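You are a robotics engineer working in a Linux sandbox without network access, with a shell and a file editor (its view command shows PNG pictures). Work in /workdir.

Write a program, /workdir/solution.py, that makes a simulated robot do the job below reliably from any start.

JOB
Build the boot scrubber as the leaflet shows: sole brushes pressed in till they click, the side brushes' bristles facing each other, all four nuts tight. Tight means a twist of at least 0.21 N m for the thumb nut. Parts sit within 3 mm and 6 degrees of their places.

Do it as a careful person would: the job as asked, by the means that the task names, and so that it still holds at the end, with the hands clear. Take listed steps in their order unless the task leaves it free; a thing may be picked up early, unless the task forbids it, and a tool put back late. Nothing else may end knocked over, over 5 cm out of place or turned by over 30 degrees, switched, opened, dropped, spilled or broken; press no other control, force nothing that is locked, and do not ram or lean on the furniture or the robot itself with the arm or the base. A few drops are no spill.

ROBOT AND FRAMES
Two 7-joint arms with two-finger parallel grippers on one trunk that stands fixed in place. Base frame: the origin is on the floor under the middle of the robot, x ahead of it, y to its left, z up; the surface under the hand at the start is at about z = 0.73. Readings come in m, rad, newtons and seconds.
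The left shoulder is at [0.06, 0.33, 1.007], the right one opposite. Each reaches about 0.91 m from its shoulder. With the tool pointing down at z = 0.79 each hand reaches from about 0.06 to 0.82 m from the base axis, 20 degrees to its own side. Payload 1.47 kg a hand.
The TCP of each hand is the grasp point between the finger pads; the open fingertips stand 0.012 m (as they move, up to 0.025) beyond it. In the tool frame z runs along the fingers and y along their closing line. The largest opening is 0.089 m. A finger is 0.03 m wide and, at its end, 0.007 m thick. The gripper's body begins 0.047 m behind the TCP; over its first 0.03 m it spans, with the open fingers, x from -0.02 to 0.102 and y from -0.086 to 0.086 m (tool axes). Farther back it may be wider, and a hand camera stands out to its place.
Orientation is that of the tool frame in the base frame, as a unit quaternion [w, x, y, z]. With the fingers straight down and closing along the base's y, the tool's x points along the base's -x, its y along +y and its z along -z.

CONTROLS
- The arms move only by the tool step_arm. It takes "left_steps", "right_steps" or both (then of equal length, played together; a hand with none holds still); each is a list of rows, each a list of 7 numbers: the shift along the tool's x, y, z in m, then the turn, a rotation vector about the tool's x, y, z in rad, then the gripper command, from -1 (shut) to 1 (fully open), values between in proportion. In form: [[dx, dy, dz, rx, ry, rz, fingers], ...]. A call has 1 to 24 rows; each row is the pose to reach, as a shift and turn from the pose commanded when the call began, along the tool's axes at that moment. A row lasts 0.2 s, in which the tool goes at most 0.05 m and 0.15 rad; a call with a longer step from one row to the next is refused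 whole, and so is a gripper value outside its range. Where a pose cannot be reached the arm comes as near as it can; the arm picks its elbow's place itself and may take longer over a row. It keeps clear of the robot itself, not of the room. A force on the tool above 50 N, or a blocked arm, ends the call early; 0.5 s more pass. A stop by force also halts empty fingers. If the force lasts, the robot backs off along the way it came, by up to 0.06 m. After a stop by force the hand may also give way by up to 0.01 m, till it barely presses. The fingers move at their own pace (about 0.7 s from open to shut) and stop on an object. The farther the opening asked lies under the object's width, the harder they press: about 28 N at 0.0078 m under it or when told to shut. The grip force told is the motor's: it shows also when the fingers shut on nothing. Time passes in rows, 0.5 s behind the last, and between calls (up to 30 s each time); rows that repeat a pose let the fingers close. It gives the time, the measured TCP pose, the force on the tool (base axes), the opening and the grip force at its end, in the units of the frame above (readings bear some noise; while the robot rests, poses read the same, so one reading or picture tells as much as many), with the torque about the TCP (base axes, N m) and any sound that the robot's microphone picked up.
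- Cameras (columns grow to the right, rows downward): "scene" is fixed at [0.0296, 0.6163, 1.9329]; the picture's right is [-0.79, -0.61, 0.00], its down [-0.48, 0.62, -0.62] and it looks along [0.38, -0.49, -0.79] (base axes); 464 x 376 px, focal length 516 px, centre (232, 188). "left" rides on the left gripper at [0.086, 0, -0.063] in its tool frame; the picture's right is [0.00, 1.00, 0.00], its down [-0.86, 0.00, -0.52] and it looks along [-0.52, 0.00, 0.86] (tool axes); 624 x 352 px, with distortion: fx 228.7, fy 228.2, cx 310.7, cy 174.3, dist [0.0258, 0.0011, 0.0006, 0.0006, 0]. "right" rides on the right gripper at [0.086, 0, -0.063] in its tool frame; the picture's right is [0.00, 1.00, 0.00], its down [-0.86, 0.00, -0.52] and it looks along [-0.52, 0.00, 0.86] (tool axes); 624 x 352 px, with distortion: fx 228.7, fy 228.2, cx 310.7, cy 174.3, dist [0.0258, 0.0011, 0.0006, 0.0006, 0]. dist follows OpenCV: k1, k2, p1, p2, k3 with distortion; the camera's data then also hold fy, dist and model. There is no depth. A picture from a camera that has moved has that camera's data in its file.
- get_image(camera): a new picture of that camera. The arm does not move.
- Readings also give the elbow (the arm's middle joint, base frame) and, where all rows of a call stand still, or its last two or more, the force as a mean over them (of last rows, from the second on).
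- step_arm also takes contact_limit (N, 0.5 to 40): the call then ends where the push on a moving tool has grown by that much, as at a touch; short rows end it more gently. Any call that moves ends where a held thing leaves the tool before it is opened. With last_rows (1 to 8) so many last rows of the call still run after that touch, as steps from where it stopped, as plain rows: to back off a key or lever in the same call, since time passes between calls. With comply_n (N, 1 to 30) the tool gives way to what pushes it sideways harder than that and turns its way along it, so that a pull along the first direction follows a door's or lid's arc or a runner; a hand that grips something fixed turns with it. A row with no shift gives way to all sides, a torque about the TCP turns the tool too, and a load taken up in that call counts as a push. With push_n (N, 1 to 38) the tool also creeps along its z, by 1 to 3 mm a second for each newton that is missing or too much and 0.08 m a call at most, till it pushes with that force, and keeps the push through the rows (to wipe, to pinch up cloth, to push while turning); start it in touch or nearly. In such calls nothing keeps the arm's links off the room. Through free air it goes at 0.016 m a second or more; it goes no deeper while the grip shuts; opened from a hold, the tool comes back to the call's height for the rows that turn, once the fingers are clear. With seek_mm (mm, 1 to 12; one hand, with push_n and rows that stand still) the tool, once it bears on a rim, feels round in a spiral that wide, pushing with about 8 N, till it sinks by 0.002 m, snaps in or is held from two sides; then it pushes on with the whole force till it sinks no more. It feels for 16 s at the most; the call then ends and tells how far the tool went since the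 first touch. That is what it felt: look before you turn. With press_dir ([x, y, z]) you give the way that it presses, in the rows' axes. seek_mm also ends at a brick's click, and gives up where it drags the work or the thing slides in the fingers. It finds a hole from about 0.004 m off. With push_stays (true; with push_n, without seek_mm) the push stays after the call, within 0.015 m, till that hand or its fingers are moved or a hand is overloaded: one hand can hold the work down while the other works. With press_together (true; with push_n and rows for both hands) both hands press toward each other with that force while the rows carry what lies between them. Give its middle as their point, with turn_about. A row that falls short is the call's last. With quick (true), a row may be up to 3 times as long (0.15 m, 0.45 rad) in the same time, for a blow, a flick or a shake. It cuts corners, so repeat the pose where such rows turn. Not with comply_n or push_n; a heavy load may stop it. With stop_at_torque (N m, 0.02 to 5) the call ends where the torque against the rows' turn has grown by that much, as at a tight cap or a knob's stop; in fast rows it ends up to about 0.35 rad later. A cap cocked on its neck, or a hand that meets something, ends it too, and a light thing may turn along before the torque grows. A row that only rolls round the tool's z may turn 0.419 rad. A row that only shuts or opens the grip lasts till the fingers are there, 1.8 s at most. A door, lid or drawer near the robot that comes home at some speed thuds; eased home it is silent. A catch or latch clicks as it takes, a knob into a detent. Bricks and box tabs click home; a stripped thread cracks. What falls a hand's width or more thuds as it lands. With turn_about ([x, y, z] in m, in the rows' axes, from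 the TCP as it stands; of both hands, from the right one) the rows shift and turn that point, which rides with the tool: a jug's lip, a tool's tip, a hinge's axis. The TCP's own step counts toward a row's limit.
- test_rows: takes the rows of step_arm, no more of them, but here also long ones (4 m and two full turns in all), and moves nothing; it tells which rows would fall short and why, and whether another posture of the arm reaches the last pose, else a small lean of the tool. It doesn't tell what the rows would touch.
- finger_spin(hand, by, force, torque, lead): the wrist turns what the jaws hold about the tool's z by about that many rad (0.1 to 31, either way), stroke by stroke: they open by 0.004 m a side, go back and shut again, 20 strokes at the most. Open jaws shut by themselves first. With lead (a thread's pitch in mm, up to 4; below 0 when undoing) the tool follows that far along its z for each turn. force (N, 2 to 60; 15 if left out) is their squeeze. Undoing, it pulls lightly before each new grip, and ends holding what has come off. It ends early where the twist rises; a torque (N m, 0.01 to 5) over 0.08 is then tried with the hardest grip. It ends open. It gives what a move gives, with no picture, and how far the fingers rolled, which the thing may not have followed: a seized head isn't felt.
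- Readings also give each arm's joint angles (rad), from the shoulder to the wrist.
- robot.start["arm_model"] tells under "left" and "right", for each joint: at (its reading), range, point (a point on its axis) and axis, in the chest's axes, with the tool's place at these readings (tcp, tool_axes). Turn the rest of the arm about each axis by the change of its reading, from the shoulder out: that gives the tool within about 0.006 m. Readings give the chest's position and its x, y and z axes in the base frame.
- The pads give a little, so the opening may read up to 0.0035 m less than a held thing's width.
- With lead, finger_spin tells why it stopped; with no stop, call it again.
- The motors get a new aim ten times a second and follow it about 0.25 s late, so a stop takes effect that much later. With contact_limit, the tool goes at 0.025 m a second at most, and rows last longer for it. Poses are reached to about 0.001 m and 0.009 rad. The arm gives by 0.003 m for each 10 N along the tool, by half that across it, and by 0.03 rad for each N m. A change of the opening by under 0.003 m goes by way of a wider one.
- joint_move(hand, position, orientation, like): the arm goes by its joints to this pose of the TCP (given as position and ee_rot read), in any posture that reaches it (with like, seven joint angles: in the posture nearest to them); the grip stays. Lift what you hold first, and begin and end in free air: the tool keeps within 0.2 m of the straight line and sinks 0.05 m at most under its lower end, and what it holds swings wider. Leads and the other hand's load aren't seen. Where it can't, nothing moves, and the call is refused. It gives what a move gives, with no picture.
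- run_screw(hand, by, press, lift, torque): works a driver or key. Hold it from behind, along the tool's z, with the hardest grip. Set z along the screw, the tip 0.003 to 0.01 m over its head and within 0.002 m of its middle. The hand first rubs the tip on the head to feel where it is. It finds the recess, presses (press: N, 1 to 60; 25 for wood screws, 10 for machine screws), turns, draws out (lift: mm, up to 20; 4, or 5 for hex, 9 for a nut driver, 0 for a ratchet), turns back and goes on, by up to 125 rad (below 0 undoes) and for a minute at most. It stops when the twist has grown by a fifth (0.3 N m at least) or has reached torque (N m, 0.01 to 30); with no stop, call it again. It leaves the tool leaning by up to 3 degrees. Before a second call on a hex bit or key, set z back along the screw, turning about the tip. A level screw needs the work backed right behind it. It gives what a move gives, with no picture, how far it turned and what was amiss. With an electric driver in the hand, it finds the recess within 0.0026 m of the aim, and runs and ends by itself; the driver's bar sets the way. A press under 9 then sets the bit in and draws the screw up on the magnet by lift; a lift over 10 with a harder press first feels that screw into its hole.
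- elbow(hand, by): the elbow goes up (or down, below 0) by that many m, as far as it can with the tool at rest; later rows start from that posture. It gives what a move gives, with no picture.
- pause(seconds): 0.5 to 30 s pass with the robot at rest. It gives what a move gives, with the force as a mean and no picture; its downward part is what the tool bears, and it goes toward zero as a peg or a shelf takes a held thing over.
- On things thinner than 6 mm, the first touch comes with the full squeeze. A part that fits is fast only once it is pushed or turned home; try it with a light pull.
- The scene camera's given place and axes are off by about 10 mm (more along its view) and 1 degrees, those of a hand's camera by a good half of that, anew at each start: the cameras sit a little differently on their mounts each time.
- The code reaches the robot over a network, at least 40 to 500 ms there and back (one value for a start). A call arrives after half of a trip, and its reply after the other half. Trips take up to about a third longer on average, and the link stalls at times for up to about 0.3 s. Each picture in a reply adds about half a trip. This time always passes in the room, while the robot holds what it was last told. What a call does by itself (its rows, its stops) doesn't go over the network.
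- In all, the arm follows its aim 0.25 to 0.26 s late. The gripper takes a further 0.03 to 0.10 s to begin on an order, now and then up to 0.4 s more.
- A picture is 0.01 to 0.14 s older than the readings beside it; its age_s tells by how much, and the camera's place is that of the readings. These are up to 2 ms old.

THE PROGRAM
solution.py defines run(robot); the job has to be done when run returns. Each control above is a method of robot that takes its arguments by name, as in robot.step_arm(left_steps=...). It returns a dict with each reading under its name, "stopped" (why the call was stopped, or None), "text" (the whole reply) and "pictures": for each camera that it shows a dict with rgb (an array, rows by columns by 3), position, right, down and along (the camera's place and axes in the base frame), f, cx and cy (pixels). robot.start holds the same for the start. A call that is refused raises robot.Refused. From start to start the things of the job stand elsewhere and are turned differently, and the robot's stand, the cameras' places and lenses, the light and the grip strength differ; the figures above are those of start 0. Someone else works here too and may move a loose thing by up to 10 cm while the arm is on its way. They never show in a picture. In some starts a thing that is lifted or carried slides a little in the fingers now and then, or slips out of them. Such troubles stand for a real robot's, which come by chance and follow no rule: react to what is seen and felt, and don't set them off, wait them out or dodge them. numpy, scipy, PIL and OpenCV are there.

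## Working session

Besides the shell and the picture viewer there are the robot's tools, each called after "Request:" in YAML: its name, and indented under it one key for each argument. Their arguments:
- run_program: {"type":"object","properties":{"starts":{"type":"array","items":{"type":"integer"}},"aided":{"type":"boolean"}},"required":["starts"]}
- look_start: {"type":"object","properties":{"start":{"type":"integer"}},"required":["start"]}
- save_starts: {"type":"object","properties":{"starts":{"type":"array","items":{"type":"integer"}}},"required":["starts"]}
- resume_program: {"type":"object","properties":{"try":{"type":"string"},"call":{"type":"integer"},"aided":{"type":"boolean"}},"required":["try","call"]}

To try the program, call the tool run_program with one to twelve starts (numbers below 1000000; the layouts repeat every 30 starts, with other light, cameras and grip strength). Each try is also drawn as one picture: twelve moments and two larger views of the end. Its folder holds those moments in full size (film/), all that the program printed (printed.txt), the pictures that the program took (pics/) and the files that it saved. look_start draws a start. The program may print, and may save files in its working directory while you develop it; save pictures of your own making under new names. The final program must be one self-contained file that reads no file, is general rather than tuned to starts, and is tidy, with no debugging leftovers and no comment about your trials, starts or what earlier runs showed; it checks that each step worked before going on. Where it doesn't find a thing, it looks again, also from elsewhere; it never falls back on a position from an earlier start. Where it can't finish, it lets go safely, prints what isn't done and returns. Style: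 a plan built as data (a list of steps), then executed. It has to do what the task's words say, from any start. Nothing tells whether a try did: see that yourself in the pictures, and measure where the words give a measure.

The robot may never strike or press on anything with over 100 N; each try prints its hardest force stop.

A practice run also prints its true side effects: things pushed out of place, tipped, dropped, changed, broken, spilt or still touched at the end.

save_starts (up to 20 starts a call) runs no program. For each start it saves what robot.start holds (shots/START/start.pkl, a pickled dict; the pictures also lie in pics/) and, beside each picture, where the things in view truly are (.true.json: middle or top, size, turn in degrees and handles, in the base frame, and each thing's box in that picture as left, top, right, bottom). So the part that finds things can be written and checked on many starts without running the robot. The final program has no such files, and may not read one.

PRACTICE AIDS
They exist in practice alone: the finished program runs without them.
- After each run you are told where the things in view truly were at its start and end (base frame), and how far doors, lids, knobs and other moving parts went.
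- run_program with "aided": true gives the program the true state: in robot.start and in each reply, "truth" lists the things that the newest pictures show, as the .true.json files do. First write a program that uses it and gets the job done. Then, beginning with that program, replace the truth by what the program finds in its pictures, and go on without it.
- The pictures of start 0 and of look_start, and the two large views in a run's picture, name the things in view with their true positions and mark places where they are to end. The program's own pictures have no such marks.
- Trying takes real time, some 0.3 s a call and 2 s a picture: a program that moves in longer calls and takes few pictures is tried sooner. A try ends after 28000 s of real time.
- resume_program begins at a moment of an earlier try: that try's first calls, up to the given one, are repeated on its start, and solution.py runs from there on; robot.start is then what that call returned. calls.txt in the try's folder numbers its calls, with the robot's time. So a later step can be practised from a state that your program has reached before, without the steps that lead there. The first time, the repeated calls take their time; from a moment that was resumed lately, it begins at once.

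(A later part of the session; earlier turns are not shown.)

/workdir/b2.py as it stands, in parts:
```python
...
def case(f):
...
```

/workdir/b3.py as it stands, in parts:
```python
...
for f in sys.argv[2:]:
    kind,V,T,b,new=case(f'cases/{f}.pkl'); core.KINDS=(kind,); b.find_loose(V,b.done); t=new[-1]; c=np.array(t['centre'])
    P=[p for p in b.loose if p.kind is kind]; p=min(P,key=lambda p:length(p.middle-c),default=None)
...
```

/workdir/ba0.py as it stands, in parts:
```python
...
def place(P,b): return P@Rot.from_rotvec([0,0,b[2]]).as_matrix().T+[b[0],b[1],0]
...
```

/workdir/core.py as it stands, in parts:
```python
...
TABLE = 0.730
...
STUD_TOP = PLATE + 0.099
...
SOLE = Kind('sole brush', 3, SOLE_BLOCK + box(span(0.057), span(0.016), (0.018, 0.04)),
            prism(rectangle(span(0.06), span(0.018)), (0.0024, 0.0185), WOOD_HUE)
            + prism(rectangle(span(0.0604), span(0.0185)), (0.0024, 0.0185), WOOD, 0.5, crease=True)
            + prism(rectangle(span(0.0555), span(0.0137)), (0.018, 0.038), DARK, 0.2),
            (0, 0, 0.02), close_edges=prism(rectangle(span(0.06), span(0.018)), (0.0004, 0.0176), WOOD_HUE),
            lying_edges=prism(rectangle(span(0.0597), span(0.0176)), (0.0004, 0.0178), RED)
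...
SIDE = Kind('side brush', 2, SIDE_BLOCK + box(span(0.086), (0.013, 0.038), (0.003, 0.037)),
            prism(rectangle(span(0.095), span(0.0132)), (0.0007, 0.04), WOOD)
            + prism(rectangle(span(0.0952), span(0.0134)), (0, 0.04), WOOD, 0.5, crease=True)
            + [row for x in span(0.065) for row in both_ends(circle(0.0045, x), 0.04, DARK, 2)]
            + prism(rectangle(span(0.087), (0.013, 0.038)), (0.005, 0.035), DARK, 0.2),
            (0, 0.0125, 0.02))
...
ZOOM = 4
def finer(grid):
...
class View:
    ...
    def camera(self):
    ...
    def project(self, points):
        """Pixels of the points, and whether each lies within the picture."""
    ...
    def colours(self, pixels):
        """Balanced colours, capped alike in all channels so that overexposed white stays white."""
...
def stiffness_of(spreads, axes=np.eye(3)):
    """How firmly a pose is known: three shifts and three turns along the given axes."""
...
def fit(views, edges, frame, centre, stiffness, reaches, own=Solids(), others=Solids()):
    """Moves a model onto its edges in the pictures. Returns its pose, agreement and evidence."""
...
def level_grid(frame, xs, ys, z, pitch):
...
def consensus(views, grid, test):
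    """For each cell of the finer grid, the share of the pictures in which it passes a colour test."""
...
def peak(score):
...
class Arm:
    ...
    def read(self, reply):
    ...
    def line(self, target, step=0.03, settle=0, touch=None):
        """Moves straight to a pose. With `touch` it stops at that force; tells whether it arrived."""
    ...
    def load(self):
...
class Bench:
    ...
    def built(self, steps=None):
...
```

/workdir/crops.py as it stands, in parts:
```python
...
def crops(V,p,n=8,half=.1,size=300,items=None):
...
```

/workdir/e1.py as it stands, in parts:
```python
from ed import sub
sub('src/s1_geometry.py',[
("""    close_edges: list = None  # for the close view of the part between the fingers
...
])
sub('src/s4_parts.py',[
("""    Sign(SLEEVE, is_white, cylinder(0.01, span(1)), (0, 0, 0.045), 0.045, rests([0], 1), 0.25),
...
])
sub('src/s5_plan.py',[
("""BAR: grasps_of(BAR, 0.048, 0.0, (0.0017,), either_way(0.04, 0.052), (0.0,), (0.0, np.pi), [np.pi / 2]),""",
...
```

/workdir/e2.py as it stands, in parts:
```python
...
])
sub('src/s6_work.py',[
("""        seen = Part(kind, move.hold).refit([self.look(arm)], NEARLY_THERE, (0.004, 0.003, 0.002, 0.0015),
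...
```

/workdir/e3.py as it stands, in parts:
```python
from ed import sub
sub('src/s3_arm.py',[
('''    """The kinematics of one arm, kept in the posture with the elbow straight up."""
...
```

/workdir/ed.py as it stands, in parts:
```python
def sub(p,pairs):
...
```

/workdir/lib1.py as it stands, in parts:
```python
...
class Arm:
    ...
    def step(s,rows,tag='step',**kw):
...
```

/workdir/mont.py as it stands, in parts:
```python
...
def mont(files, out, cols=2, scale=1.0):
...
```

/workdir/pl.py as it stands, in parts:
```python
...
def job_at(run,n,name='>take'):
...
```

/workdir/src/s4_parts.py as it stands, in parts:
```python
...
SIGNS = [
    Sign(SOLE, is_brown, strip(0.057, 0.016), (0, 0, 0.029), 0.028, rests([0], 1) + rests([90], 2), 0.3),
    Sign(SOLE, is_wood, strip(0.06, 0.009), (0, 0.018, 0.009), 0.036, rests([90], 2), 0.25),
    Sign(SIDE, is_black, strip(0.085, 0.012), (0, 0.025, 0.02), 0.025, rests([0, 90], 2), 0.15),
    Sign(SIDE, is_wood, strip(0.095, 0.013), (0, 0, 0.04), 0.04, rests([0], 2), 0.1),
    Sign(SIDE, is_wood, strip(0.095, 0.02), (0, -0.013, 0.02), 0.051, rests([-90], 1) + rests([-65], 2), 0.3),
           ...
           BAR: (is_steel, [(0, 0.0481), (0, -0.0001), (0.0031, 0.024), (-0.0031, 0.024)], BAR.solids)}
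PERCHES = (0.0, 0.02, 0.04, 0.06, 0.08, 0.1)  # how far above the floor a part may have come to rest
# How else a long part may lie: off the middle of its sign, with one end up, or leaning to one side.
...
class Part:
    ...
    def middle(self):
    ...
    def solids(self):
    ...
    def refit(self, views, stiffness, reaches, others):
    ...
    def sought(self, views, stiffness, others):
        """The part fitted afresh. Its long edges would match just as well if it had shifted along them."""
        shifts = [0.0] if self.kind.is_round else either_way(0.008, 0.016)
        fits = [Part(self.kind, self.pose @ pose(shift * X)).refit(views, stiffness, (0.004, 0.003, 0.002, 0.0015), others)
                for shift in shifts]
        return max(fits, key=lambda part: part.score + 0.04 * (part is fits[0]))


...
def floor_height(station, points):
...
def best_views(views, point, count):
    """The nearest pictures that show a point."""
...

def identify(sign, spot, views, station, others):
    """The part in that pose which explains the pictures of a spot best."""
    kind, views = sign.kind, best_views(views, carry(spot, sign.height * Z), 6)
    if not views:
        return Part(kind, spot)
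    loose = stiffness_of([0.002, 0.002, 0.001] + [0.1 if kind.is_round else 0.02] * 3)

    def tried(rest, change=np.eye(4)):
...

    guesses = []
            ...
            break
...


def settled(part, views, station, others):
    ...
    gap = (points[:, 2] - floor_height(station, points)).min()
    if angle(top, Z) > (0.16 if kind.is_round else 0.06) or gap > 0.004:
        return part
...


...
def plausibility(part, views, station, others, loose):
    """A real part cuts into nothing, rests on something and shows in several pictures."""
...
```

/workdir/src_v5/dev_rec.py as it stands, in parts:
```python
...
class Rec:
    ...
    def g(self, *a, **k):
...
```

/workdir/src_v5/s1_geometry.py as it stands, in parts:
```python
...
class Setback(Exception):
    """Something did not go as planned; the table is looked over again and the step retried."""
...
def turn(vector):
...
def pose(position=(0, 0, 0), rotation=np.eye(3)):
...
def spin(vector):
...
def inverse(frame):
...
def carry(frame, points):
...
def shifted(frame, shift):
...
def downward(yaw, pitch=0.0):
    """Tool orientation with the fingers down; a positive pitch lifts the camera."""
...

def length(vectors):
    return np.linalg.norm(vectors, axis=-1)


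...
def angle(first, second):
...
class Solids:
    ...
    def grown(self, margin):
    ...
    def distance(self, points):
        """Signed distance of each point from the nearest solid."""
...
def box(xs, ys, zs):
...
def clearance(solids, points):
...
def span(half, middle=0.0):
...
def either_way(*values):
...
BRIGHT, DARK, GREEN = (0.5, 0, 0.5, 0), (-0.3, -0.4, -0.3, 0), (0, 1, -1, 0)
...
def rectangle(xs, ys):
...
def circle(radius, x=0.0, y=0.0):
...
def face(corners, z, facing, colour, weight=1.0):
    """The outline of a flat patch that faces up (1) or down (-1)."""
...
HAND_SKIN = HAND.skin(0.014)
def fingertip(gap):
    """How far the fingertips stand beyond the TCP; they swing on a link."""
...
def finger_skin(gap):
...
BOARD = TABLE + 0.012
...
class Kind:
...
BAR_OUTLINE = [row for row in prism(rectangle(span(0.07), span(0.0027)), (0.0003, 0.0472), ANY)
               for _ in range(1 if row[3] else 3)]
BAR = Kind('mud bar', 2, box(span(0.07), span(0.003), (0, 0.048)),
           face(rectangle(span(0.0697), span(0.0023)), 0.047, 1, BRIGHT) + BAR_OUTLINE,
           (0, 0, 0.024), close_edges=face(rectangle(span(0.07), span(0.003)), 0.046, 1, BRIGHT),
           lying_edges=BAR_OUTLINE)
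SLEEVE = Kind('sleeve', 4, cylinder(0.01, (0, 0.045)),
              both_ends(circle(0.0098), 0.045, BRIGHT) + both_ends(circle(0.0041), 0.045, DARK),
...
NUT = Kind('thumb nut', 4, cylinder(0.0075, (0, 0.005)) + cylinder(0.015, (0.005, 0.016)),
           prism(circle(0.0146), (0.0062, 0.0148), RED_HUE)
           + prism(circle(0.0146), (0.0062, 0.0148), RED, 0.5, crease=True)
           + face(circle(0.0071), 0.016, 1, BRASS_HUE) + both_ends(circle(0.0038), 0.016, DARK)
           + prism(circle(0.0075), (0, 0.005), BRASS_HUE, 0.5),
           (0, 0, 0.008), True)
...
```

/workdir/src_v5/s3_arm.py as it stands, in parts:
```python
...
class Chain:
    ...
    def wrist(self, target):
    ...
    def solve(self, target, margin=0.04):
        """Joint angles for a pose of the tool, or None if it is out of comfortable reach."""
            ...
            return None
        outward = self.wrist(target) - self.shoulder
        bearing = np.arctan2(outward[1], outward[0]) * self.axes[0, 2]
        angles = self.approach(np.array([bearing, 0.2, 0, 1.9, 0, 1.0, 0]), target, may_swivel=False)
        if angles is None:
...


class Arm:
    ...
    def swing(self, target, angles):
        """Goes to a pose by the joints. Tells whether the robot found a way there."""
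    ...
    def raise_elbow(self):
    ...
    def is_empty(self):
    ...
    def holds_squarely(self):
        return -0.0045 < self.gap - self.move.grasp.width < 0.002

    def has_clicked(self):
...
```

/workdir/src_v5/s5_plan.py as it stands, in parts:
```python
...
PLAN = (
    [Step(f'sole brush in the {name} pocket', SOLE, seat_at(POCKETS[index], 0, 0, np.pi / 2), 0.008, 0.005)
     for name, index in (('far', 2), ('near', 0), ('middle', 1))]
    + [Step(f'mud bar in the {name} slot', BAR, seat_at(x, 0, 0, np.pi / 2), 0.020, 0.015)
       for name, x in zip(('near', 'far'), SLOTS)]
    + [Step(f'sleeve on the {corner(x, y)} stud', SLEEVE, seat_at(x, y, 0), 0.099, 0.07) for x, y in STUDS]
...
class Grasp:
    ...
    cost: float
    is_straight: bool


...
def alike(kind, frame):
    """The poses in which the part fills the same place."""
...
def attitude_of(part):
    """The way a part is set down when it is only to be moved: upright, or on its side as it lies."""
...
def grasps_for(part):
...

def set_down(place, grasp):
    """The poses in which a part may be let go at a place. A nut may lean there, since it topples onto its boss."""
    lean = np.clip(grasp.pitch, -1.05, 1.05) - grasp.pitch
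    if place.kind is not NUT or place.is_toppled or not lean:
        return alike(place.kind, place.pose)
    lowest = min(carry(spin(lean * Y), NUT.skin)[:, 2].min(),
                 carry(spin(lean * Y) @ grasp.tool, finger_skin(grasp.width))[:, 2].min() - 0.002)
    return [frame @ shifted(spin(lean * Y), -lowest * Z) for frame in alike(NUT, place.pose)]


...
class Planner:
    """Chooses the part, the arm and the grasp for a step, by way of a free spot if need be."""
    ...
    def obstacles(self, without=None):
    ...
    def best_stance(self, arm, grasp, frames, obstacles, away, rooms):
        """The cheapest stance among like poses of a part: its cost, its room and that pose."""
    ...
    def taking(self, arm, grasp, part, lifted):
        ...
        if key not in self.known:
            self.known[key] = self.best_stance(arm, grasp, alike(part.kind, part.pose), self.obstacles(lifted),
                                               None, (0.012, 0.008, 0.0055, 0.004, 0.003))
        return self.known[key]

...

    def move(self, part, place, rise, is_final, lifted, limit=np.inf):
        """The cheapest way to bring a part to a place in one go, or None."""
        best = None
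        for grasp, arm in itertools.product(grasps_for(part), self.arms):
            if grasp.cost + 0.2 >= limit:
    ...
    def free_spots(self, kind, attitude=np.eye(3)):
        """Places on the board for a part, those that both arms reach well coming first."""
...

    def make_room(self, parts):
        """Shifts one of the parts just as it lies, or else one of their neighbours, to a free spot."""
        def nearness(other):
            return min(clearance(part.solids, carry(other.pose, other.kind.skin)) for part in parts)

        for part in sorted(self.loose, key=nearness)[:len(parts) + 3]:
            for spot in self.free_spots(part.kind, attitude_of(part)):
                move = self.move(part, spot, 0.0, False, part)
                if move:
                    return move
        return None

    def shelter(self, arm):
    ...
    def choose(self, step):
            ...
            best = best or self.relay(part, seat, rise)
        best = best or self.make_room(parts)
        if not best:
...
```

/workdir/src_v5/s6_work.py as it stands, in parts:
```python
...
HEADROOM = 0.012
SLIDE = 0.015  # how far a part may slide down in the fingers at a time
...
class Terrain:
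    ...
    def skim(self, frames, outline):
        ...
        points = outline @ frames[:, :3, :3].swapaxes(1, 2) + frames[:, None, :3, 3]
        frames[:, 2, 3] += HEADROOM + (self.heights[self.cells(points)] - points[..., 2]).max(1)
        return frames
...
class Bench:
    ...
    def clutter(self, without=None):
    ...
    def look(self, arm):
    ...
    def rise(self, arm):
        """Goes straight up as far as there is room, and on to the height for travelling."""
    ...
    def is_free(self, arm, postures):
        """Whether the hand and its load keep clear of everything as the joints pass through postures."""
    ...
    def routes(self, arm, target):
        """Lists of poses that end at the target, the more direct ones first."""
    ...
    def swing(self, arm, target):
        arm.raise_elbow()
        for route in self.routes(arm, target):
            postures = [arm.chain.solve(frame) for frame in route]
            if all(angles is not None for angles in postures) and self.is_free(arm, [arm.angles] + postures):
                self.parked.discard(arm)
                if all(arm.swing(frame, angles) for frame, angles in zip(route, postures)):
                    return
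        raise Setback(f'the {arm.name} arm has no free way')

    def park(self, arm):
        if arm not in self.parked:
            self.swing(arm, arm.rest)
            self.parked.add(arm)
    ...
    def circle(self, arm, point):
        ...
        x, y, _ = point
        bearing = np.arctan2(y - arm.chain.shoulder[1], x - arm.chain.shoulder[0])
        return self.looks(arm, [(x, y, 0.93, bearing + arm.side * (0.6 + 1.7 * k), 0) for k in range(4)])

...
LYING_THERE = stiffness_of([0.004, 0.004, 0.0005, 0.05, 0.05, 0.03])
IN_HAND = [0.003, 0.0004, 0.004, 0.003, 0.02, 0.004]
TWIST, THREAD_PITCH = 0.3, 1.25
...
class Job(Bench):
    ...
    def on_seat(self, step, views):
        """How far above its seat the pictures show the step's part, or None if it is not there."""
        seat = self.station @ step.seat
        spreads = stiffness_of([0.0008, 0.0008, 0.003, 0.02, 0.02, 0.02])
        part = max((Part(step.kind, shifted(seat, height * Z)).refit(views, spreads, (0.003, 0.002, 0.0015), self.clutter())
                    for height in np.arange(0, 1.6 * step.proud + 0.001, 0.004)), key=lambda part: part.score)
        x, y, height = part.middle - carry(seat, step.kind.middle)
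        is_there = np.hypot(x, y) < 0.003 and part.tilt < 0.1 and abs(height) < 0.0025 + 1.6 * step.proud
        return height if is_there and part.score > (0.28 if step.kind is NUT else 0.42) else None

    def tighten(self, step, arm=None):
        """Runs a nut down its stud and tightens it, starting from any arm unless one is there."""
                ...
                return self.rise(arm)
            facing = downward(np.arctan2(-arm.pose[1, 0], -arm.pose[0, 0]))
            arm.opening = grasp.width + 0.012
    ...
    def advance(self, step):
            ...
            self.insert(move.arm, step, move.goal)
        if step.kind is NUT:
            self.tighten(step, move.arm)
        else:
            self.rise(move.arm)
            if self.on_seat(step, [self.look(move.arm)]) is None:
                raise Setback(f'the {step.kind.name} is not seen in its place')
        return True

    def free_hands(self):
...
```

```bash
cd /workdir; export OMP_NUM_THREADS=1 OPENBLAS_NUM_THREADS=1; python - <<'E'
from ed import sub
sub('src/s1_geometry.py',[
("""def length(vectors):""",'''def heading(direction):
    return np.arctan2(direction[1], direction[0])


def length(vectors):'''),
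("""BAR = Kind('mud bar', 2, box(span(0.07), span(0.003), (0, 0.048)),
           face(rectangle(span(0.0697), span(0.0023)), 0.047, 1, BRIGHT) + BAR_OUTLINE,
           (0, 0, 0.024), close_edges=face(rectangle(span(0.07), span(0.003)), 0.046, 1, BRIGHT),
           lying_edges=BAR_OUTLINE)
""","""BAR_TOP = face(rectangle(span(0.0697), span(0.0023)), 0.047, 1, BRIGHT)
BAR = Kind('mud bar', 2, box(span(0.07), span(0.003), (0, 0.048)), BAR_TOP + BAR_OUTLINE, (0, 0, 0.024),
           close_edges=face(rectangle(span(0.07), span(0.003)), 0.046, 1, BRIGHT), lying_edges=BAR_OUTLINE)
""")])
sub('src/s3_arm.py',[
("""        outward = self.wrist(target) - self.shoulder
        bearing = np.arctan2(outward[1], outward[0]) * self.axes[0, 2]
""","""        bearing = heading(self.wrist(target) - self.shoulder) * self.axes[0, 2]
"""),
("""        return -0.0045 < self.gap - self.move.grasp.width < 0.002
""","""        grasp = self.move.grasp
        return not self.is_empty() if grasp.is_rough else -0.0045 < self.gap - grasp.width < 0.002
""")])
sub('src/s4_parts.py',[
("""    if angle(top, Z) > (0.16 if kind.is_round else 0.06) or gap > 0.004:""","""    if angle(top, Z) > (0.16 if kind.is_round or kind is BAR else 0.06) or gap > 0.004:"""),
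("""        shifts = [0.0] if self.kind.is_round else either_way(0.008, 0.016)
""","""        ends_show = not self.kind.is_round and (self.kind is not BAR or len(views) > 2)
        shifts = either_way(0.008, 0.016) if ends_show else [0.0]
""")])
sub('src/s5_plan.py',[
("""    is_straight: bool
""","""    is_straight: bool = False
    is_rough: bool = False  # only good for getting the part out of a bad place
"""),
('''def set_down(place, grasp):
    """The poses in which a part may be let go at a place. A nut may lean there, since it topples onto its boss."""
    lean = np.clip(grasp.pitch, -1.05, 1.05) - grasp.pitch
    if place.kind is not NUT or place.is_toppled or not lean:
        return alike(place.kind, place.pose)
    lowest = min(carry(spin(lean * Y), NUT.skin)[:, 2].min(),
                 carry(spin(lean * Y) @ grasp.tool, finger_skin(grasp.width))[:, 2].min() - 0.002)
    return [frame @ shifted(spin(lean * Y), -lowest * Z) for frame in alike(NUT, place.pose)]
''','''def rough_grasps(part, station):
    """Ways to pinch a part from above however it leans, so that the pads bear on it nearly opposite each other."""
    kind, along, grasps = part.kind, part.pose[:3, 0], []
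    if kind.is_round:
        yaws = np.r_[heading(along) + np.arange(4) * np.pi / 2, heading(station[:, 0]) + np.arange(8) * np.pi / 4]
    else:
        yaws = heading(along) + np.arange(2) * np.pi
    for yaw, offset, pitch, roll, depth in itertools.product(
            yaws, [0.0] if kind.is_round else either_way(0.02, 0.04), either_way(0.3, 0.6), either_way(0.2),
            (0.008, 0.004, 0.0015, -0.001, -0.005)):
        tips = pose(part.middle + offset * along, downward(yaw, pitch) @ turn(roll * X)) @ pose(depth * Z)
        points = carry(inverse(tips) @ part.pose, kind.skin)
        points = points[(np.abs(points[:, 0]) < 0.015) & (points[:, 2] < -0.001)]
        low, high = points[:, 1].min(initial=0), points[:, 1].max(initial=0)
        first, second = points[points[:, 1] < low + 0.001], points[points[:, 1] > high - 0.001]
        skew = length((first[:, None] - second)[..., ::2]).min(initial=1) / max(high - low, 0.001)
        tool = inverse(part.pose) @ tips @ pose([0, (low + high) / 2, -fingertip(high - low)])
        if skew < 0.45 and kind.solids.distance(carry(tool, HAND_SKIN)).min() > 0.004:
            lean = 0.0 if kind.is_round else np.clip(-np.arctan(tool[0, 2] / tool[0, 0]), -0.6, 0.6)
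            cost = 100 * (0.008 - depth) + 20 * abs(offset) + abs(pitch) + 2 * abs(roll) + 3 * skew
            grasps.append(Grasp(tool, high - low, lean, cost, is_rough=True))
    return sorted(grasps, key=lambda grasp: grasp.cost)


def set_down(place, grasp):
    """The poses in which a part may be let go at a place.

    It leans there if it is held roughly, and so may a nut, which topples onto its boss.
    """
    kind, pitch = place.kind, np.clip(grasp.pitch, -1.05, 1.05)
    if not grasp.is_rough and (kind is not NUT or place.is_toppled or pitch == grasp.pitch):
        return alike(kind, place.pose)
    tool = pose(rotation=downward(heading(place.pose[:, 0]), pitch))
    frame, count = tool @ inverse(grasp.tool), 12 if kind.is_round else 2
    lowest = min(carry(frame, kind.skin)[:, 2].min(), carry(tool, finger_skin(grasp.width))[:, 2].min() - 0.002)
    frame = shifted(frame, -np.r_[carry(frame, kind.middle)[:2], lowest])
    return [pose([*place.middle[:2], BOARD], turn(2 * np.pi * k / count * Z)) @ frame for k in range(count)]
'''),
("""            self.known[key] = self.best_stance(arm, grasp, alike(part.kind, part.pose), self.obstacles(lifted),
                                               None, (0.012, 0.008, 0.0055, 0.004, 0.003))
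""","""            frames = [part.pose] if grasp.is_rough else alike(part.kind, part.pose)
            self.known[key] = self.best_stance(arm, grasp, frames, self.obstacles(lifted), None,
                                               (0.012, 0.008, 0.0055, 0.004, 0.003))
"""),
("""    def move(self, part, place, rise, is_final, lifted, limit=np.inf):""","""    def move(self, part, place, rise, is_final, lifted, limit=np.inf, grasps=None):"""),
("""itertools.product(grasps_for(part), self.arms):""","""itertools.product(grasps or grasps_for(part), self.arms):"""),
('''    def make_room(self, parts):
        """Shifts one of the parts just as it lies, or else one of their neighbours, to a free spot."""
        def nearness(other):
            return min(clearance(part.solids, carry(other.pose, other.kind.skin)) for part in parts)

        for part in sorted(self.loose, key=nearness)[:len(parts) + 3]:
            for spot in self.free_spots(part.kind, attitude_of(part)):
                move = self.move(part, spot, 0.0, False, part)
                if move:
                    return move
        return None
''','''    def make_room(self, parts, seat):
        """Shifts to a free spot what lies on the seat, or one of the parts, or else one of their neighbours."""
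        def gap(other, things):
            return min(clearance(thing.solids, carry(other.pose, other.kind.skin)) for thing in things)

        grazing = Planner(self.arms, self.station, self.fixed.grown(-0.004), self.loose, self.shunned)
        neighbours = sorted(self.loose, key=lambda other: gap(other, parts + [seat]))
        for part in dict.fromkeys([other for other in self.loose if gap(other, [seat]) < 0.02] + parts
                                  + [other for other in neighbours if gap(other, parts + [seat]) < 0.07]):
            spots, rough = self.free_spots(part.kind, attitude_of(part)), rough_grasps(part, self.station)
            for (planner, grasps), spot in itertools.product(((self, None), (self, rough), (grazing, rough)), spots):
                move = planner.move(part, spot, 0.0, False, part, grasps=grasps)
                if move:
                    return move
        return None
'''),
("self.make_room(parts)","self.make_room(parts, seat)")])
sub('src/s6_work.py',[
("""        frames[:, 2, 3] += HEADROOM + (self""","""        frames[:, 2, 3] += SLIDE + 0.002 + (self"""),
("""        arm.raise_elbow()
        for route in self.routes(arm, target):
            postures = [arm.chain.solve(frame) for frame in route]
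            if all(angles is not None for angles in postures) and self.is_free(arm, [arm.angles] + postures):
                self.parked.discard(arm)
                if all(arm.swing(frame, angles) for frame, angles in zip(route, postures)):
                    return
""","""        arm.raise_elbow()
        refusals = 0
        for route in self.routes(arm, target):
            postures = [arm.chain.solve(frame) for frame in route]
            if all(angles is not None for angles in postures) and self.is_free(arm, [arm.angles] + postures):
                self.parked.discard(arm)
                if all(arm.swing(frame, angles) for frame, angles in zip(route, postures)):
                    return
                refusals += 1
                if refusals > 5:
                    break
"""),
("""        bearing = np.arctan2(y - arm.chain.shoulder[1], x - arm.chain.shoulder[0])
""","""        bearing = heading(point - arm.chain.shoulder)
"""),
("""downward(np.arctan2(-arm.pose[1, 0], -arm.pose[0, 0]))""","""downward(heading(-arm.pose[:, 0]))"""),
("""        seat = self.station @ step.seat
        spreads = stiffness_of([0.0008, 0.0008, 0.003, 0.02, 0.02, 0.02])
        part = max((Part(step.kind, shifted(seat, height * Z)).refit(views, spreads, (0.003, 0.002, 0.0015), self.clutter())
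                    for height in np.arange(0, 1.6 * step.proud + 0.001, 0.004)), key=lambda part: part.score)
        x, y, height = part.middle - carry(seat, step.kind.middle)
        is_there = np.hypot(x, y) < 0.003 and part.tilt < 0.1 and abs(height) < 0.0025 + 1.6 * step.proud
        return height if is_there and part.score > (0.28 if step.kind is NUT else 0.42) else None
""","""        kind, seat = step.kind, self.station @ step.seat
        if not views:
            return None
        frame, score, _ = max(
            (fit(views, np.array(BAR_TOP) if kind is BAR else kind.edges, shifted(seat, height * Z), kind.middle,
                 ON_SEAT, (0.003, 0.002, 0.0015), kind.solids, self.clutter())
             for height in np.arange(0, 1.6 * step.proud + 0.001, 0.004)), key=lambda result: result[1])
        x, y, height = carry(frame, kind.middle) - carry(seat, kind.middle)
        is_there = np.hypot(x, y) < 0.003 and angle(frame[:3, 2], Z) < 0.1 and abs(height) < 0.0025 + 1.6 * step.proud
        return height if is_there and score > {BAR: 0.65, NUT: 0.28}.get(kind, 0.42) else None
"""),
("""IN_HAND = [""","""ON_SEAT = stiffness_of([0.0008, 0.0008, 0.003, 0.02, 0.02, 0.02])
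IN_HAND = ["""),
("""        if step.kind is NUT:
            self.tighten(step, move.arm)
        else:
            self.rise(move.arm)
            if self.on_seat(step, [self.look(move.arm)]) is None:
                raise Setback(f'the {step.kind.name} is not seen in its place')
        return True
""","""        (self.tighten if step.kind is NUT else self.check)(step, move.arm)
        return True
"""),
("""    def tighten(self, step, arm=None):""",'''    def check(self, step, arm):
        """Looks at a fitted part; at a bar from all round, since edge on it hides whether one end is up."""
        self.rise(arm)
        views = self.circle(arm, carry(self.station, step.seat[:3, 3] / 2)) if step.kind is BAR else [self.look(arm)]
        if self.on_seat(step, views) is None:
            raise Setback(f'the {step.kind.name} is not seen in its place')

    def tighten(self, step, arm=None):''')])
E
cat > t.py <<'E'
from pl import *
for run,n,name in (('019_150',470,'>take'),('019_158',223,'>take'),('019_100',262,'>take'),('019_112',235,'>take'),('019_114',900,'<find_loose')):
    j,e=job_at(run,n,name); P=j.planner(); t=time.time(); step=PLAN[len(j.done)]
    try: m=P.choose(step)
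    except Setback as s: print(run,s,time.time()-t); continue
    tool=m.hold@m.grasp.tool; g=m.goal@m.grasp.tool
    print(run,step.text,'->',m.part.kind.name,m.arm.name,'rough',m.grasp.is_rough,'w %.3f open %.3f cost %.1f'%(m.grasp.width,m.opening,m.cost),'tip',carry(tool,fingertip(m.grasp.width)*Z).round(4),'z',tool[:3,2].round(2),'y',tool[:3,1].round(2),'mid',m.part.middle.round(4),'\n    goal',carry(m.goal,m.part.kind.middle).round(3),g[:3,2].round(2),m.goal[2,:3].round(2),'%.1fs'%(time.time()-t))
E
python t.py
```

```text
019_150 right side brush on its studs -> side brush right rough True w 0.061 open 0.085 cost 1.4 tip [ 0.7504 -0.3405  0.7473] z [ 0.2  -0.02 -0.98] y [-0.97  0.11 -0.2 ] mid [ 0.7482 -0.3403  0.755 ] 
    goal [ 0.389 -0.005  0.77 ] [ 0. -0. -1.] [0.   0.38 0.93] 0.8s
019_158 mud bar in the far slot -> mud bar right rough True w 0.030 open 0.054 cost 2.2 tip [ 0.4225 -0.4414  0.7457] z [-0. -0. -1.] y [-1. -0. -0.] mid [ 0.4139 -0.4014  0.7454] 
    goal [0.495 0.145 0.75 ] [ 0.   -0.02 -1.  ] [0.03 0.99 0.11] 0.9s
019_100 mud bar in the far slot -> mud bar right rough True w 0.035 open 0.059 cost 1.4 tip [ 0.4054 -0.2433  0.7503] z [ 0.  0. -1.] y [-1.    0.01  0.  ] mid [ 0.3999 -0.2433  0.7543] 
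    goal [ 0.289 -0.015  0.757] [ 0.   -0.02 -1.  ] [0.03 0.91 0.41] 0.8s
019_112 mud bar in the far slot -> mud bar left rough True w 0.035 open 0.051 cost 1.9 tip [ 0.4574 -0.1033  0.7493] z [-0.  0. -1.] y [-1.  0. -0.] mid [ 0.4519 -0.1232  0.7532] 
    goal [0.339 0.095 0.755] [-0. -0. -1.] [0.   0.9  0.43] 1.5s
019_114 thumb nut tight on the near right stud -> thumb nut left rough True w 0.030 open 0.041 cost 2.4 tip [0.5463 0.0012 0.7749] z [ 0.  0. -1.] y [-0. -1.  0.] mid [0.5463 0.0011 0.7764] 
    goal [ 0.339 -0.005  0.755] [ 0. -0. -1.] [-0.36  0.   -0.93] 42.8s
```

```bash
cd /workdir; export OMP_NUM_THREADS=1 OPENBLAS_NUM_THREADS=1; python - <<'E'
import re
s=open('src/s5_plan.py').read()
a=s.index('def rough_grasps'); b=s.index('def set_down')
s=s[:a]+'''def pinch(points):
    """The span of some points, given from the fingertips, between the pads; and how aslant the pads bear on them."""
    points = points[(np.abs(points[:, 0]) < 0.015) & (points[:, 2] < 0.004)]
    held = points[points[:, 2] < -0.001]
    if len(held) < 20:
        return 0.0, 0.0, np.inf
    low, high = held[:, 1].min(), held[:, 1].max()
    first, second = held[held[:, 1] < low + 0.0007], held[held[:, 1] > high - 0.0007]
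    stagger = length(first[:, None, ::2] - second[:, ::2]).min() / (high - low + 1e-6)
    flare = max(low - points[:, 1].min(), points[:, 1].max() - high) / 0.005
    return low, high, max(stagger, flare)


def rough_grasps(part, station):
    """Ways to pinch a part from above, however it leans."""
    kind, along, skin, grasps = part.kind, part.pose[:3, 0], part.solids.skin(0.0025), []
    yaws, offsets = heading(along) + np.arange(2) * np.pi, either_way(0.02, 0.04)
    if kind.is_round:
        yaws, offsets = np.r_[yaws, yaws + np.pi / 2, heading(station[:, 0]) + np.arange(8) * np.pi / 4], [0.0]
    for yaw, offset, pitch, roll, depth in itertools.product(
            yaws, offsets, either_way(0.3, 0.6), either_way(0.2), (0.0095, 0.0075, 0.0055, 0.0035, 0.0015, -0.001, -0.005)):
        tips = pose(part.middle + offset * along, downward(yaw, pitch) @ turn(roll * X)) @ pose(depth * Z)
        low, high, slant = pinch(carry(inverse(tips), skin))
        tool = inverse(part.pose) @ tips @ pose([0, (low + high) / 2, -fingertip(high - low)])
        if slant < 0.45 and kind.solids.distance(carry(tool, HAND_SKIN)).min() > 0.004:
            lean = 0.0 if kind.is_round else np.clip(np.arctan(tool[0, 2] / tool[0, 0]), -0.6, 0.6)
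            cost = 1 - 100 * depth + 20 * abs(offset) + abs(pitch) + 2 * abs(roll) + 3 * slant
            grasps.append(Grasp(tool, high - low, lean, cost, is_rough=True))
    return sorted(grasps, key=lambda grasp: grasp.cost)


'''+s[b:]
open('src/s5_plan.py','w').write(s)
E
cat >> t.py <<'E'
j,e=job_at('019_104',561,'<find_loose'); 
for sg in (1,-1):
  R=turn(np.radians(-7)*Z)@turn(sg*np.radians(47)*Y); fr=pose([0.488,-0.138,0.838],R)@pose(-SIDE.middle); part=Part(SIDE,fr,.8); print(clearance(j.built(),carry(fr,SIDE.skin)))
  j.loose=[p for p in j.loose if p.kind is not SIDE]+[part]; P=j.planner()
  for m in (P.choose(PLAN[10]),[P.move(part,s,0,False,part,grasps=rough_grasps(part,j.station)) for s in P.free_spots(SIDE)[:1]][0]):
    if not m: continue
    tool=m.hold@m.grasp.tool; g=m.goal@m.grasp.tool
    print(m.part.kind.name,m.is_final,m.arm.name,'rough',m.grasp.is_rough,'w %.3f open %.3f cost %.1f'%(m.grasp.width,m.opening,m.cost),'z',tool[:3,2].round(2),'goal',carry(m.goal,m.part.kind.middle).round(3),g[:3,2].round(2),m.goal[2,:3].round(2))
E
python t.py
```

```text
019_150 right side brush on its studs -> side brush right rough True w 0.056 open 0.080 cost 1.6 tip [ 0.7492 -0.3404  0.7475] z [-0.  0. -1.] y [-0.99  0.11 -0.  ] mid [ 0.7482 -0.3403  0.755 ] 
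    goal [ 0.389 -0.005  0.766] [-0.  0. -1.] [0.   0.18 0.98] 1.0s
019_158 mud bar in the far slot -> mud bar right rough True w 0.048 open 0.059 cost 2.7 tip [ 0.4139 -0.4014  0.7439] z [-0. -0. -1.] y [-1. -0. -0.] mid [ 0.4139 -0.4014  0.7454] 
    goal [0.495 0.145 0.748] [-0.    0.02 -1.  ] [0.   0.99 0.11] 2.7s
019_100 mud bar in the far slot -> mud bar right rough True w 0.046 open 0.070 cost 2.2 tip [ 0.3998 -0.2617  0.7487] z [ 0.    0.3  -0.96] y [-1.    0.01  0.  ] mid [ 0.3999 -0.2433  0.7543] 
    goal [ 0.289 -0.015  0.755] [-0.    0.28 -0.96] [-0.    0.91  0.41] 1.7s
019_112 mud bar in the far slot -> mud bar left rough True w 0.044 open 0.068 cost 4.6 tip [ 0.453  -0.1043  0.7499] z [-0.   -0.3  -0.96] y [-1.  0. -0.] mid [ 0.4519 -0.1232  0.7532] 
    goal [0.339 0.095 0.755] [ 0.    0.3  -0.95] [-0.    0.9   0.43] 2.1s
019_114 thumb nut tight on the near right stud -> thumb nut left rough True w 0.030 open 0.041 cost 2.8 tip [0.5463 0.0012 0.7749] z [ 0.  0. -1.] y [-0. -1.  0.] mid [0.5463 0.0011 0.7764] 
    goal [ 0.339 -0.005  0.755] [ 0. -0. -1.] [-0.36  0.   -0.93] 45.1s
-0.008979382912134657
side brush True right rough False w 0.051 open 0.075 cost 0.8 z [-0.58  0.07 -0.81] goal [ 0.464 -0.134  0.817] [ 0.2   0.   -0.98] [-0. -0.  1.]
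side brush False left rough True w 0.051 open 0.075 cost 1.5 z [ 0.29 -0.04 -0.96] goal [0.464 0.125 0.807] [ 0.56  0.   -0.83] [-0.5  -0.    0.87]
-0.0037538703378665536
side brush True left rough False w 0.051 open 0.075 cost 0.3 z [ 0.73 -0.09 -0.68] goal [ 0.464 -0.134  0.817] [-0. -0. -1.] [-0. -0.  1.]
side brush False right rough True w 0.051 open 0.075 cost 1.4 z [-0.29  0.04 -0.96] goal [0.464 0.125 0.807] [ 0.56  0.   -0.83] [0.5  0.   0.87]
```

```bash
cd /workdir; export OMP_NUM_THREADS=1 OPENBLAS_NUM_THREADS=1; python - <<'E'
from ed import sub
sub('src/s5_plan.py',[
("np.pi, either_way(0.02, 0.04)\n    if kind","np.pi, either_way(0.015, 0.03, 0.045)\n    if kind"),
("""            lean = 0.0 if kind.is_round else np.clip(np.arctan(tool[0, 2] / tool[0, 0]), -0.6, 0.6)
            cost = 1 - 100 * depth + 20 * abs(offset) + abs(pitch) + 2 * abs(roll) + 3 * slant
            grasps.append(Grasp(tool, high - low, lean, cost, is_rough=True))
""","""            lean = 0.0 if kind.is_round else np.arctan(tool[0, 2] / tool[0, 0])
            cost = 1 - 100 * depth + 20 * abs(offset) + 2 * abs(pitch) + 2 * abs(lean) + 2 * abs(roll) + 3 * slant
            grasps.append(Grasp(tool, high - low, np.clip(lean, -0.7, 0.7), cost, is_rough=True))
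""")])
sub('src/s4_parts.py',[
("""def identify(sign,""",'''def slants_of(sign, views, others, clue):
    """Pitched frames under the places near a clue where a long sign shows best along a steep line."""
    half, rise, levels = sign.patch.halves[0, 0], 0.008, np.arange(TABLE + 0.01, STUD_TOP + 0.07, 0.008)
    grids = [level_grid(pose(clue * [1, 1, 0]), span(0.24), span(0.24), z, ZOOM * rise / 2) for z in levels]
    cells = np.array([finer(grid) for grid in grids])[:, ::2, ::2]
    volume = np.array([consensus(views, grid, sign.test) for grid in grids])[:, ::2, ::2]
    volume = volume ** 2 * (others.distance(cells.reshape(-1, 3)) > 0.006).reshape(volume.shape)
    volume = ndimage.gaussian_filter(volume, 1)
    middles = np.argwhere(volume >= np.quantile(volume, 0.99))
    turns = np.array([turn(yaw * Z) @ turn(pitch * Y)
                      for yaw in np.arange(48) * np.pi / 24 for pitch in np.arange(0.4, 1.25, 0.12)])
    lines = np.linspace(-half, half, 9)[:, None, None] / rise * turns[:, [2, 0, 1], 0]
    score = np.sqrt(ndimage.map_coordinates(volume, (middles[:, None, None] + lines).T, order=1)).mean(1)
    for _ in range(2):
        which, where = peak(score)
        if score.max() > sign.least:
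            rotation = turns[which]
            yield pose(cells[tuple(middles[where])] - (half + 0.005, 0, 0.02) @ np.abs(rotation[2]) * Z, rotation)
        score[:, length(middles - middles[where]) * rise < half] = 0


def identify(sign,''')])
E
ls cases | grep 019_104; cat > t.py <<'E'
from b2 import *
from crops import crops
ims=[]
for f in sys.argv[1:]:
    kind,V,T,b,new=case(f'cases/{f}.pkl'); t=max(new,key=lambda t:t['tilt']); c=np.array(t['centre']); print(f,t['centre'],t['yaw'],t['tilt'],[p.middle.round(2) for p in b.astray])
    O=b.built(); items=[]
    for sign in SIGNS:
        if sign.kind is kind:
            t0=time.time()
            for spot in slants_of(sign,V,O,b.astray[-1].middle if b.astray else c):
                p=identify(sign,spot,V,b.station,O); print(SIGNS.index(sign),spot[:3,3].round(3),spot[:3,0].round(2),'->',((p.middle-c)*1e3).round(),p.pose[:3,0].round(2),'t%.0f s%.2f pl%.2f'%(np.degrees(p.tilt),p.score,plausibility(p,V,b.station,O,b.loose)),'%.1fs'%(time.time()-t0)); items.append(p)
    ims+=crops(V,c,5,half=.13,items=[(max(items,key=lambda p:p.score),(255,255,0))])
mont(ims,'v/a.png',5,1)
E
python t.py 019_104_475_sid 019_104_561_sid
```

```text
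019_104_178_sid.pkl
019_104_267_sle.pkl
019_104_335_sle.pkl
019_104_432_sid.pkl
019_104_475_sid.pkl
019_104_561_sid.pkl
019_104_475_sid [0.49, -0.126, 0.831] -102.0 52 [array([ 0.49, -0.09,  0.87])]
2 [ 0.485 -0.136  0.766] [-0.77 -0.21 -0.6 ] -> [-8.  3. 13.] [-0.81 -0.21 -0.54] t33 s0.23 pl1.00 6.1s
2 [0.557 0.    0.759] [ 0.56  0.73 -0.39] -> [ 77. 117. -17.] [ 0.57  0.75 -0.33] t19 s0.12 pl1.00 6.5s
3 [ 0.629 -0.328  0.725] [ 0.54  0.07 -0.84] -> [ 123. -214.  -16.] [-0.49 -0.06  0.87] t61 s0.03 pl0.80 1.9s
3 [ 0.581 -0.016  0.787] [ 0.56  0.73 -0.39] -> [ 78. 116. -13.] [0.58 0.81 0.06] t6 s0.70 pl1.00 5.1s
4 [ 0.629 -0.328  0.725] [ 0.54  0.07 -0.84] -> [ 116. -214.  -16.] [-0.54 -0.06  0.84] t76 s0.02 pl1.00 2.1s
4 [ 0.581 -0.016  0.787] [ 0.56  0.73 -0.39] -> [ 79. 111.  17.] [ 0.56  0.72 -0.41] t64 s0.11 pl1.00 2.4s
019_104_561_sid [0.488, -0.138, 0.838] -97.0 47 [array([ 0.49, -0.09,  0.87]), array([0.46, 0.02, 0.84])]
2 [ 0.25  -0.085  0.815] [-0.24  0.89 -0.39] -> [-235.   51.   33.] [-0.17  0.91 -0.37] t90 s0.08 pl0.64 2.2s
2 [0.25  0.155 0.806] [-0.33 -0.8  -0.5 ] -> [-234.  300.   37.] [0.32 0.83 0.46] t89 s0.07 pl0.80 2.5s
3 [0.666 0.235 0.729] [-0.31 -0.31 -0.9 ] -> [181. 392. -16.] [0.31 0.29 0.9 ] t65 s0.04 pl1.00 1.7s
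3 [ 0.466 -0.109  0.761] [-0.63 -0.36 -0.69] -> [-0. 19.  8.] [-0.64 -0.22 -0.74] t47 s0.24 pl1.00 5.2s
4 [0.666 0.235 0.729] [-0.31 -0.31 -0.9 ] -> [184. 392. -17.] [0.3  0.35 0.89] t80 s0.04 pl1.00 1.6s
4 [ 0.466 -0.109  0.761] [-0.63 -0.36 -0.69] -> [-4. 37. -2.] [-0.61 -0.35 -0.71] t85 s0.14 pl1.00 1.8s
```

```bash
cd /workdir; export OMP_NUM_THREADS=1 OPENBLAS_NUM_THREADS=1; python - <<'E'
s=open('src/s4_parts.py').read()
a=s.index('def slants_of'); b=s.index('def identify')
s=s[:a]+'''def coat_shown(kind, frames, views, masks):
    """For many poses of a long part, how well the pictures show the colours of its long faces."""
    normals, score = np.repeat([Y, -Y, Z, -Z], 6, 0), 1
    for frame, half, test in zip(kind.solids.frames, kind.solids.halves, COATS[kind]):
        own = carry(frame, half * (normals + np.outer(np.tile(np.linspace(-0.95, 0.95, 6), 4), X)))
        is_bare, turns = kind.solids.distance(own + 0.002 * normals) > 0, frames[:, :3, :3].swapaxes(1, 2)
        points, outward = own[is_bare] @ turns + frames[:, None, :3, 3], normals[is_bare] @ turns
        shown = count = 0
        for view in views:
            pixels, seen = view.project(points)
            seen &= (outward * (view.camera[:3, 3] - points)).sum(2) > 0.04
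            shown += (cv2.remap(masks[view, test], pixels.astype(np.float32), None, cv2.INTER_LINEAR) * seen).sum(1)
            count += seen.sum(1)
        score = score * (0.1 + shown / (count + 6))
    return score


def leaning_parts(kind, clue, views, station, others):
    """Guesses at a long part that leans steeply near a clue, from a random search by its colours."""
    views, random = best_views(views, clue, 9), np.random.default_rng(0)
    masks = {(view, test): cv2.GaussianBlur(test(view.raw * view.arm.gain).astype(np.float32), (0, 0), 2)
             for view in views for test in COATS[kind]}

    def rate(guesses):
        """Poses and scores for rows of x, y, perch, yaw, pitch and roll."""
        frames, middles = np.tile(np.eye(4), (len(guesses), 1, 1)), guesses[:, :3].copy()
        frames[:, :3, :3] = Rotation.from_euler('ZYX', guesses[:, 3:]).as_matrix()
        middles[:, 2] += floor_height(station, middles) + np.abs(frames[:, 2, :3]) @ np.ptp(kind.skin, axis=0) / 2
        frames[:, :3, 3] = middles - frames[:, :3, :3] @ kind.middle
        return frames, coat_shown(kind, frames, views, masks) * (others.distance(middles) > 0.003)

    low, high = np.r_[clue[:2] - 0.14, -0.01, -np.pi, 0.25, -np.pi], np.r_[clue[:2] + 0.14, 0.05, np.pi, 1.25, np.pi]
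    guesses = random.uniform(low, high, (40, 500, 6))
    guesses = np.array([lot[rate(lot)[1].argmax()] for lot in guesses])
    for scale in np.geomspace(1, 0.1, 14):
        lots = guesses[:, None] + scale * random.normal(0, [0.015, 0.015, 0.01, 0.2, 0.15, 0.4], (40, 40, 6))
        lots[..., 2::2], lots[:, 0] = np.clip(lots[..., 2::2], low[2::2], high[2::2]), guesses
        guesses = lots[np.arange(40), rate(lots.reshape(-1, 6))[1].reshape(40, 40).argmax(1)]
    return sorted((Part(kind, *rated) for rated in zip(*rate(guesses))), key=lambda part: -part.score)


'''+s[b:]
s=s.replace("PERCHES = (0.0,","COATS = {SOLE: (is_wood, is_brown), SIDE: (is_wood, is_black), BAR: (is_steel,)}  # of each of their boxes\nPERCHES = (0.0,")
open('src/s4_parts.py','w').write(s)
E
cat > t.py <<'E'
from b2 import *
from crops import crops
ims=[]
for f in sys.argv[1:]:
    kind,V,T,b,new=case(f'cases/{f}.pkl'); t=max(new,key=lambda t:t['foot_top_z'][1]-t['foot_top_z'][0]); c=np.array(t['centre']); print(f,t['centre'],t['yaw'],t['tilt'])
    O=b.built()+b.leaflet; items=[]; t0=time.time(); loose=stiffness_of([0.002]*3+[.05]*3)
    G=leaning_parts(kind,c+[.04,-.05,0],V,b.station,O); print('%.1fs'%(time.time()-t0))
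    for g in G[:5]:
        bv=best_views(V,g.middle,6); p=g.refit(bv,loose,(.008,.005,.005,.003,.003),O).sought(bv,loose,O)
        print('  %.2f'%g.score,((g.middle-c)*1e3).round(),g.pose[:3,0].round(2),'->',((p.middle-c)*1e3).round(),p.pose[:3,0].round(2),'t%.0f s%.2f pl%.2f'%(np.degrees(p.tilt),p.score,plausibility(p,V,b.station,O,b.loose))); items.append(p)
    ims+=crops(V,c,5,half=.13,items=[(max(items,key=lambda p:p.score),(255,255,0))])
mont(ims,'v/a.png',5,1)
E
python t.py 019_104_475_sid 019_104_561_sid; python - <<'E'
import pickle,glob
for f in sorted(glob.glob('/workdir/cases/*_[ms][uoi][dl].pkl')):
    name,pk,T,before,fitted,new=pickle.load(open(f,'rb'))
    for t in new:
        h=t['foot_top_z'][1]-t['foot_top_z'][0]
        if h>.068: print(f[15:-4],t['tilt'],round(h,3),end=' | ')
E
```

```text
019_104_475_sid [0.49, -0.126, 0.831] -102.0 52
1.5s
  0.53 [ 5.  5. -9.] [-0.79 -0.24 -0.57] -> [-0. -0.  0.] [-0.81 -0.21 -0.55] t52 s0.80 pl1.00
  0.53 [ 5.  6. -9.] [-0.79 -0.21 -0.58] -> [-0. -0.  0.] [-0.81 -0.21 -0.55] t52 s0.80 pl1.00
  0.53 [ 5.  7. -8.] [-0.81 -0.24 -0.53] -> [-0. -0.  0.] [-0.81 -0.21 -0.55] t52 s0.80 pl1.00
  0.53 [ 5.  5. -8.] [-0.82 -0.23 -0.52] -> [-0. -0.  0.] [-0.81 -0.21 -0.55] t52 s0.80 pl1.00
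  0.52 [ 4.  4. -8.] [-0.83 -0.27 -0.5 ] -> [-0. -0.  0.] [-0.81 -0.21 -0.55] t52 s0.80 pl1.00
019_104_561_sid [0.488, -0.138, 0.838] -97.0 47
1.0s
  0.42 [ 9.  3. 14.] [-0.7   0.   -0.72] -> [ 7. -1.  8.] [-0.67 -0.01 -0.75] t57 s0.18 pl1.00
  0.42 [ 9.  8. 16.] [-0.68 -0.07 -0.73] -> [ 6.  2. 11.] [-0.62 -0.08 -0.78] t56 s0.17 pl1.00
  0.42 [18. 11. 23.] [-0.71 -0.11 -0.7 ] -> [ 6. 11. -3.] [-0.71 -0.08 -0.7 ] t62 s0.20 pl1.00
  0.42 [19.  4. 27.] [-0.71 -0.02 -0.71] -> [23.  3. 19.] [-0.71 -0.07 -0.7 ] t51 s0.19 pl1.00
  0.41 [ 9.  1. 16.] [-0.73 -0.01 -0.69] -> [10. -2. 11.] [-0.68 -0.02 -0.73] t56 s0.19 pl1.00
015_60_260_sid 14 0.087 | 015_65_186_sid 9 0.069 | 015_65_622_sol 29 0.095 | 015_68_193_mud 12 0.076 | 015_74_310_sid 78 0.109 | 015_74_443_sid 80 0.074 | 015_77_303_sid 76 0.124 | 015_77_439_sid 87 0.122 | 015_77_496_sid 89 0.12 | 015_77_496_sol 22 0.082 | 015_82_289_sid 14 0.087 | 015_84_284_sid 104 0.079 | 015_84_421_sid 82 0.069 | 015_84_529_mud 30 0.111 | 015_84_649_mud 71 0.074 | 019_104_475_sid 52 0.159 | 019_104_561_sid 47 0.171 | 019_107_237_mud 9 0.069 | 019_114_167_mud 11 0.073 | 019_114_464_mud 9 0.069 | 019_123_151_mud 36 0.074 | 019_123_407_sid 14 0.084 | 019_139_401_sid 20 0.105 | 019_146_576_sid 28 0.096 | 019_158_223_mud 9 0.069 | 019_71_163_mud 9 0.069 | 
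```

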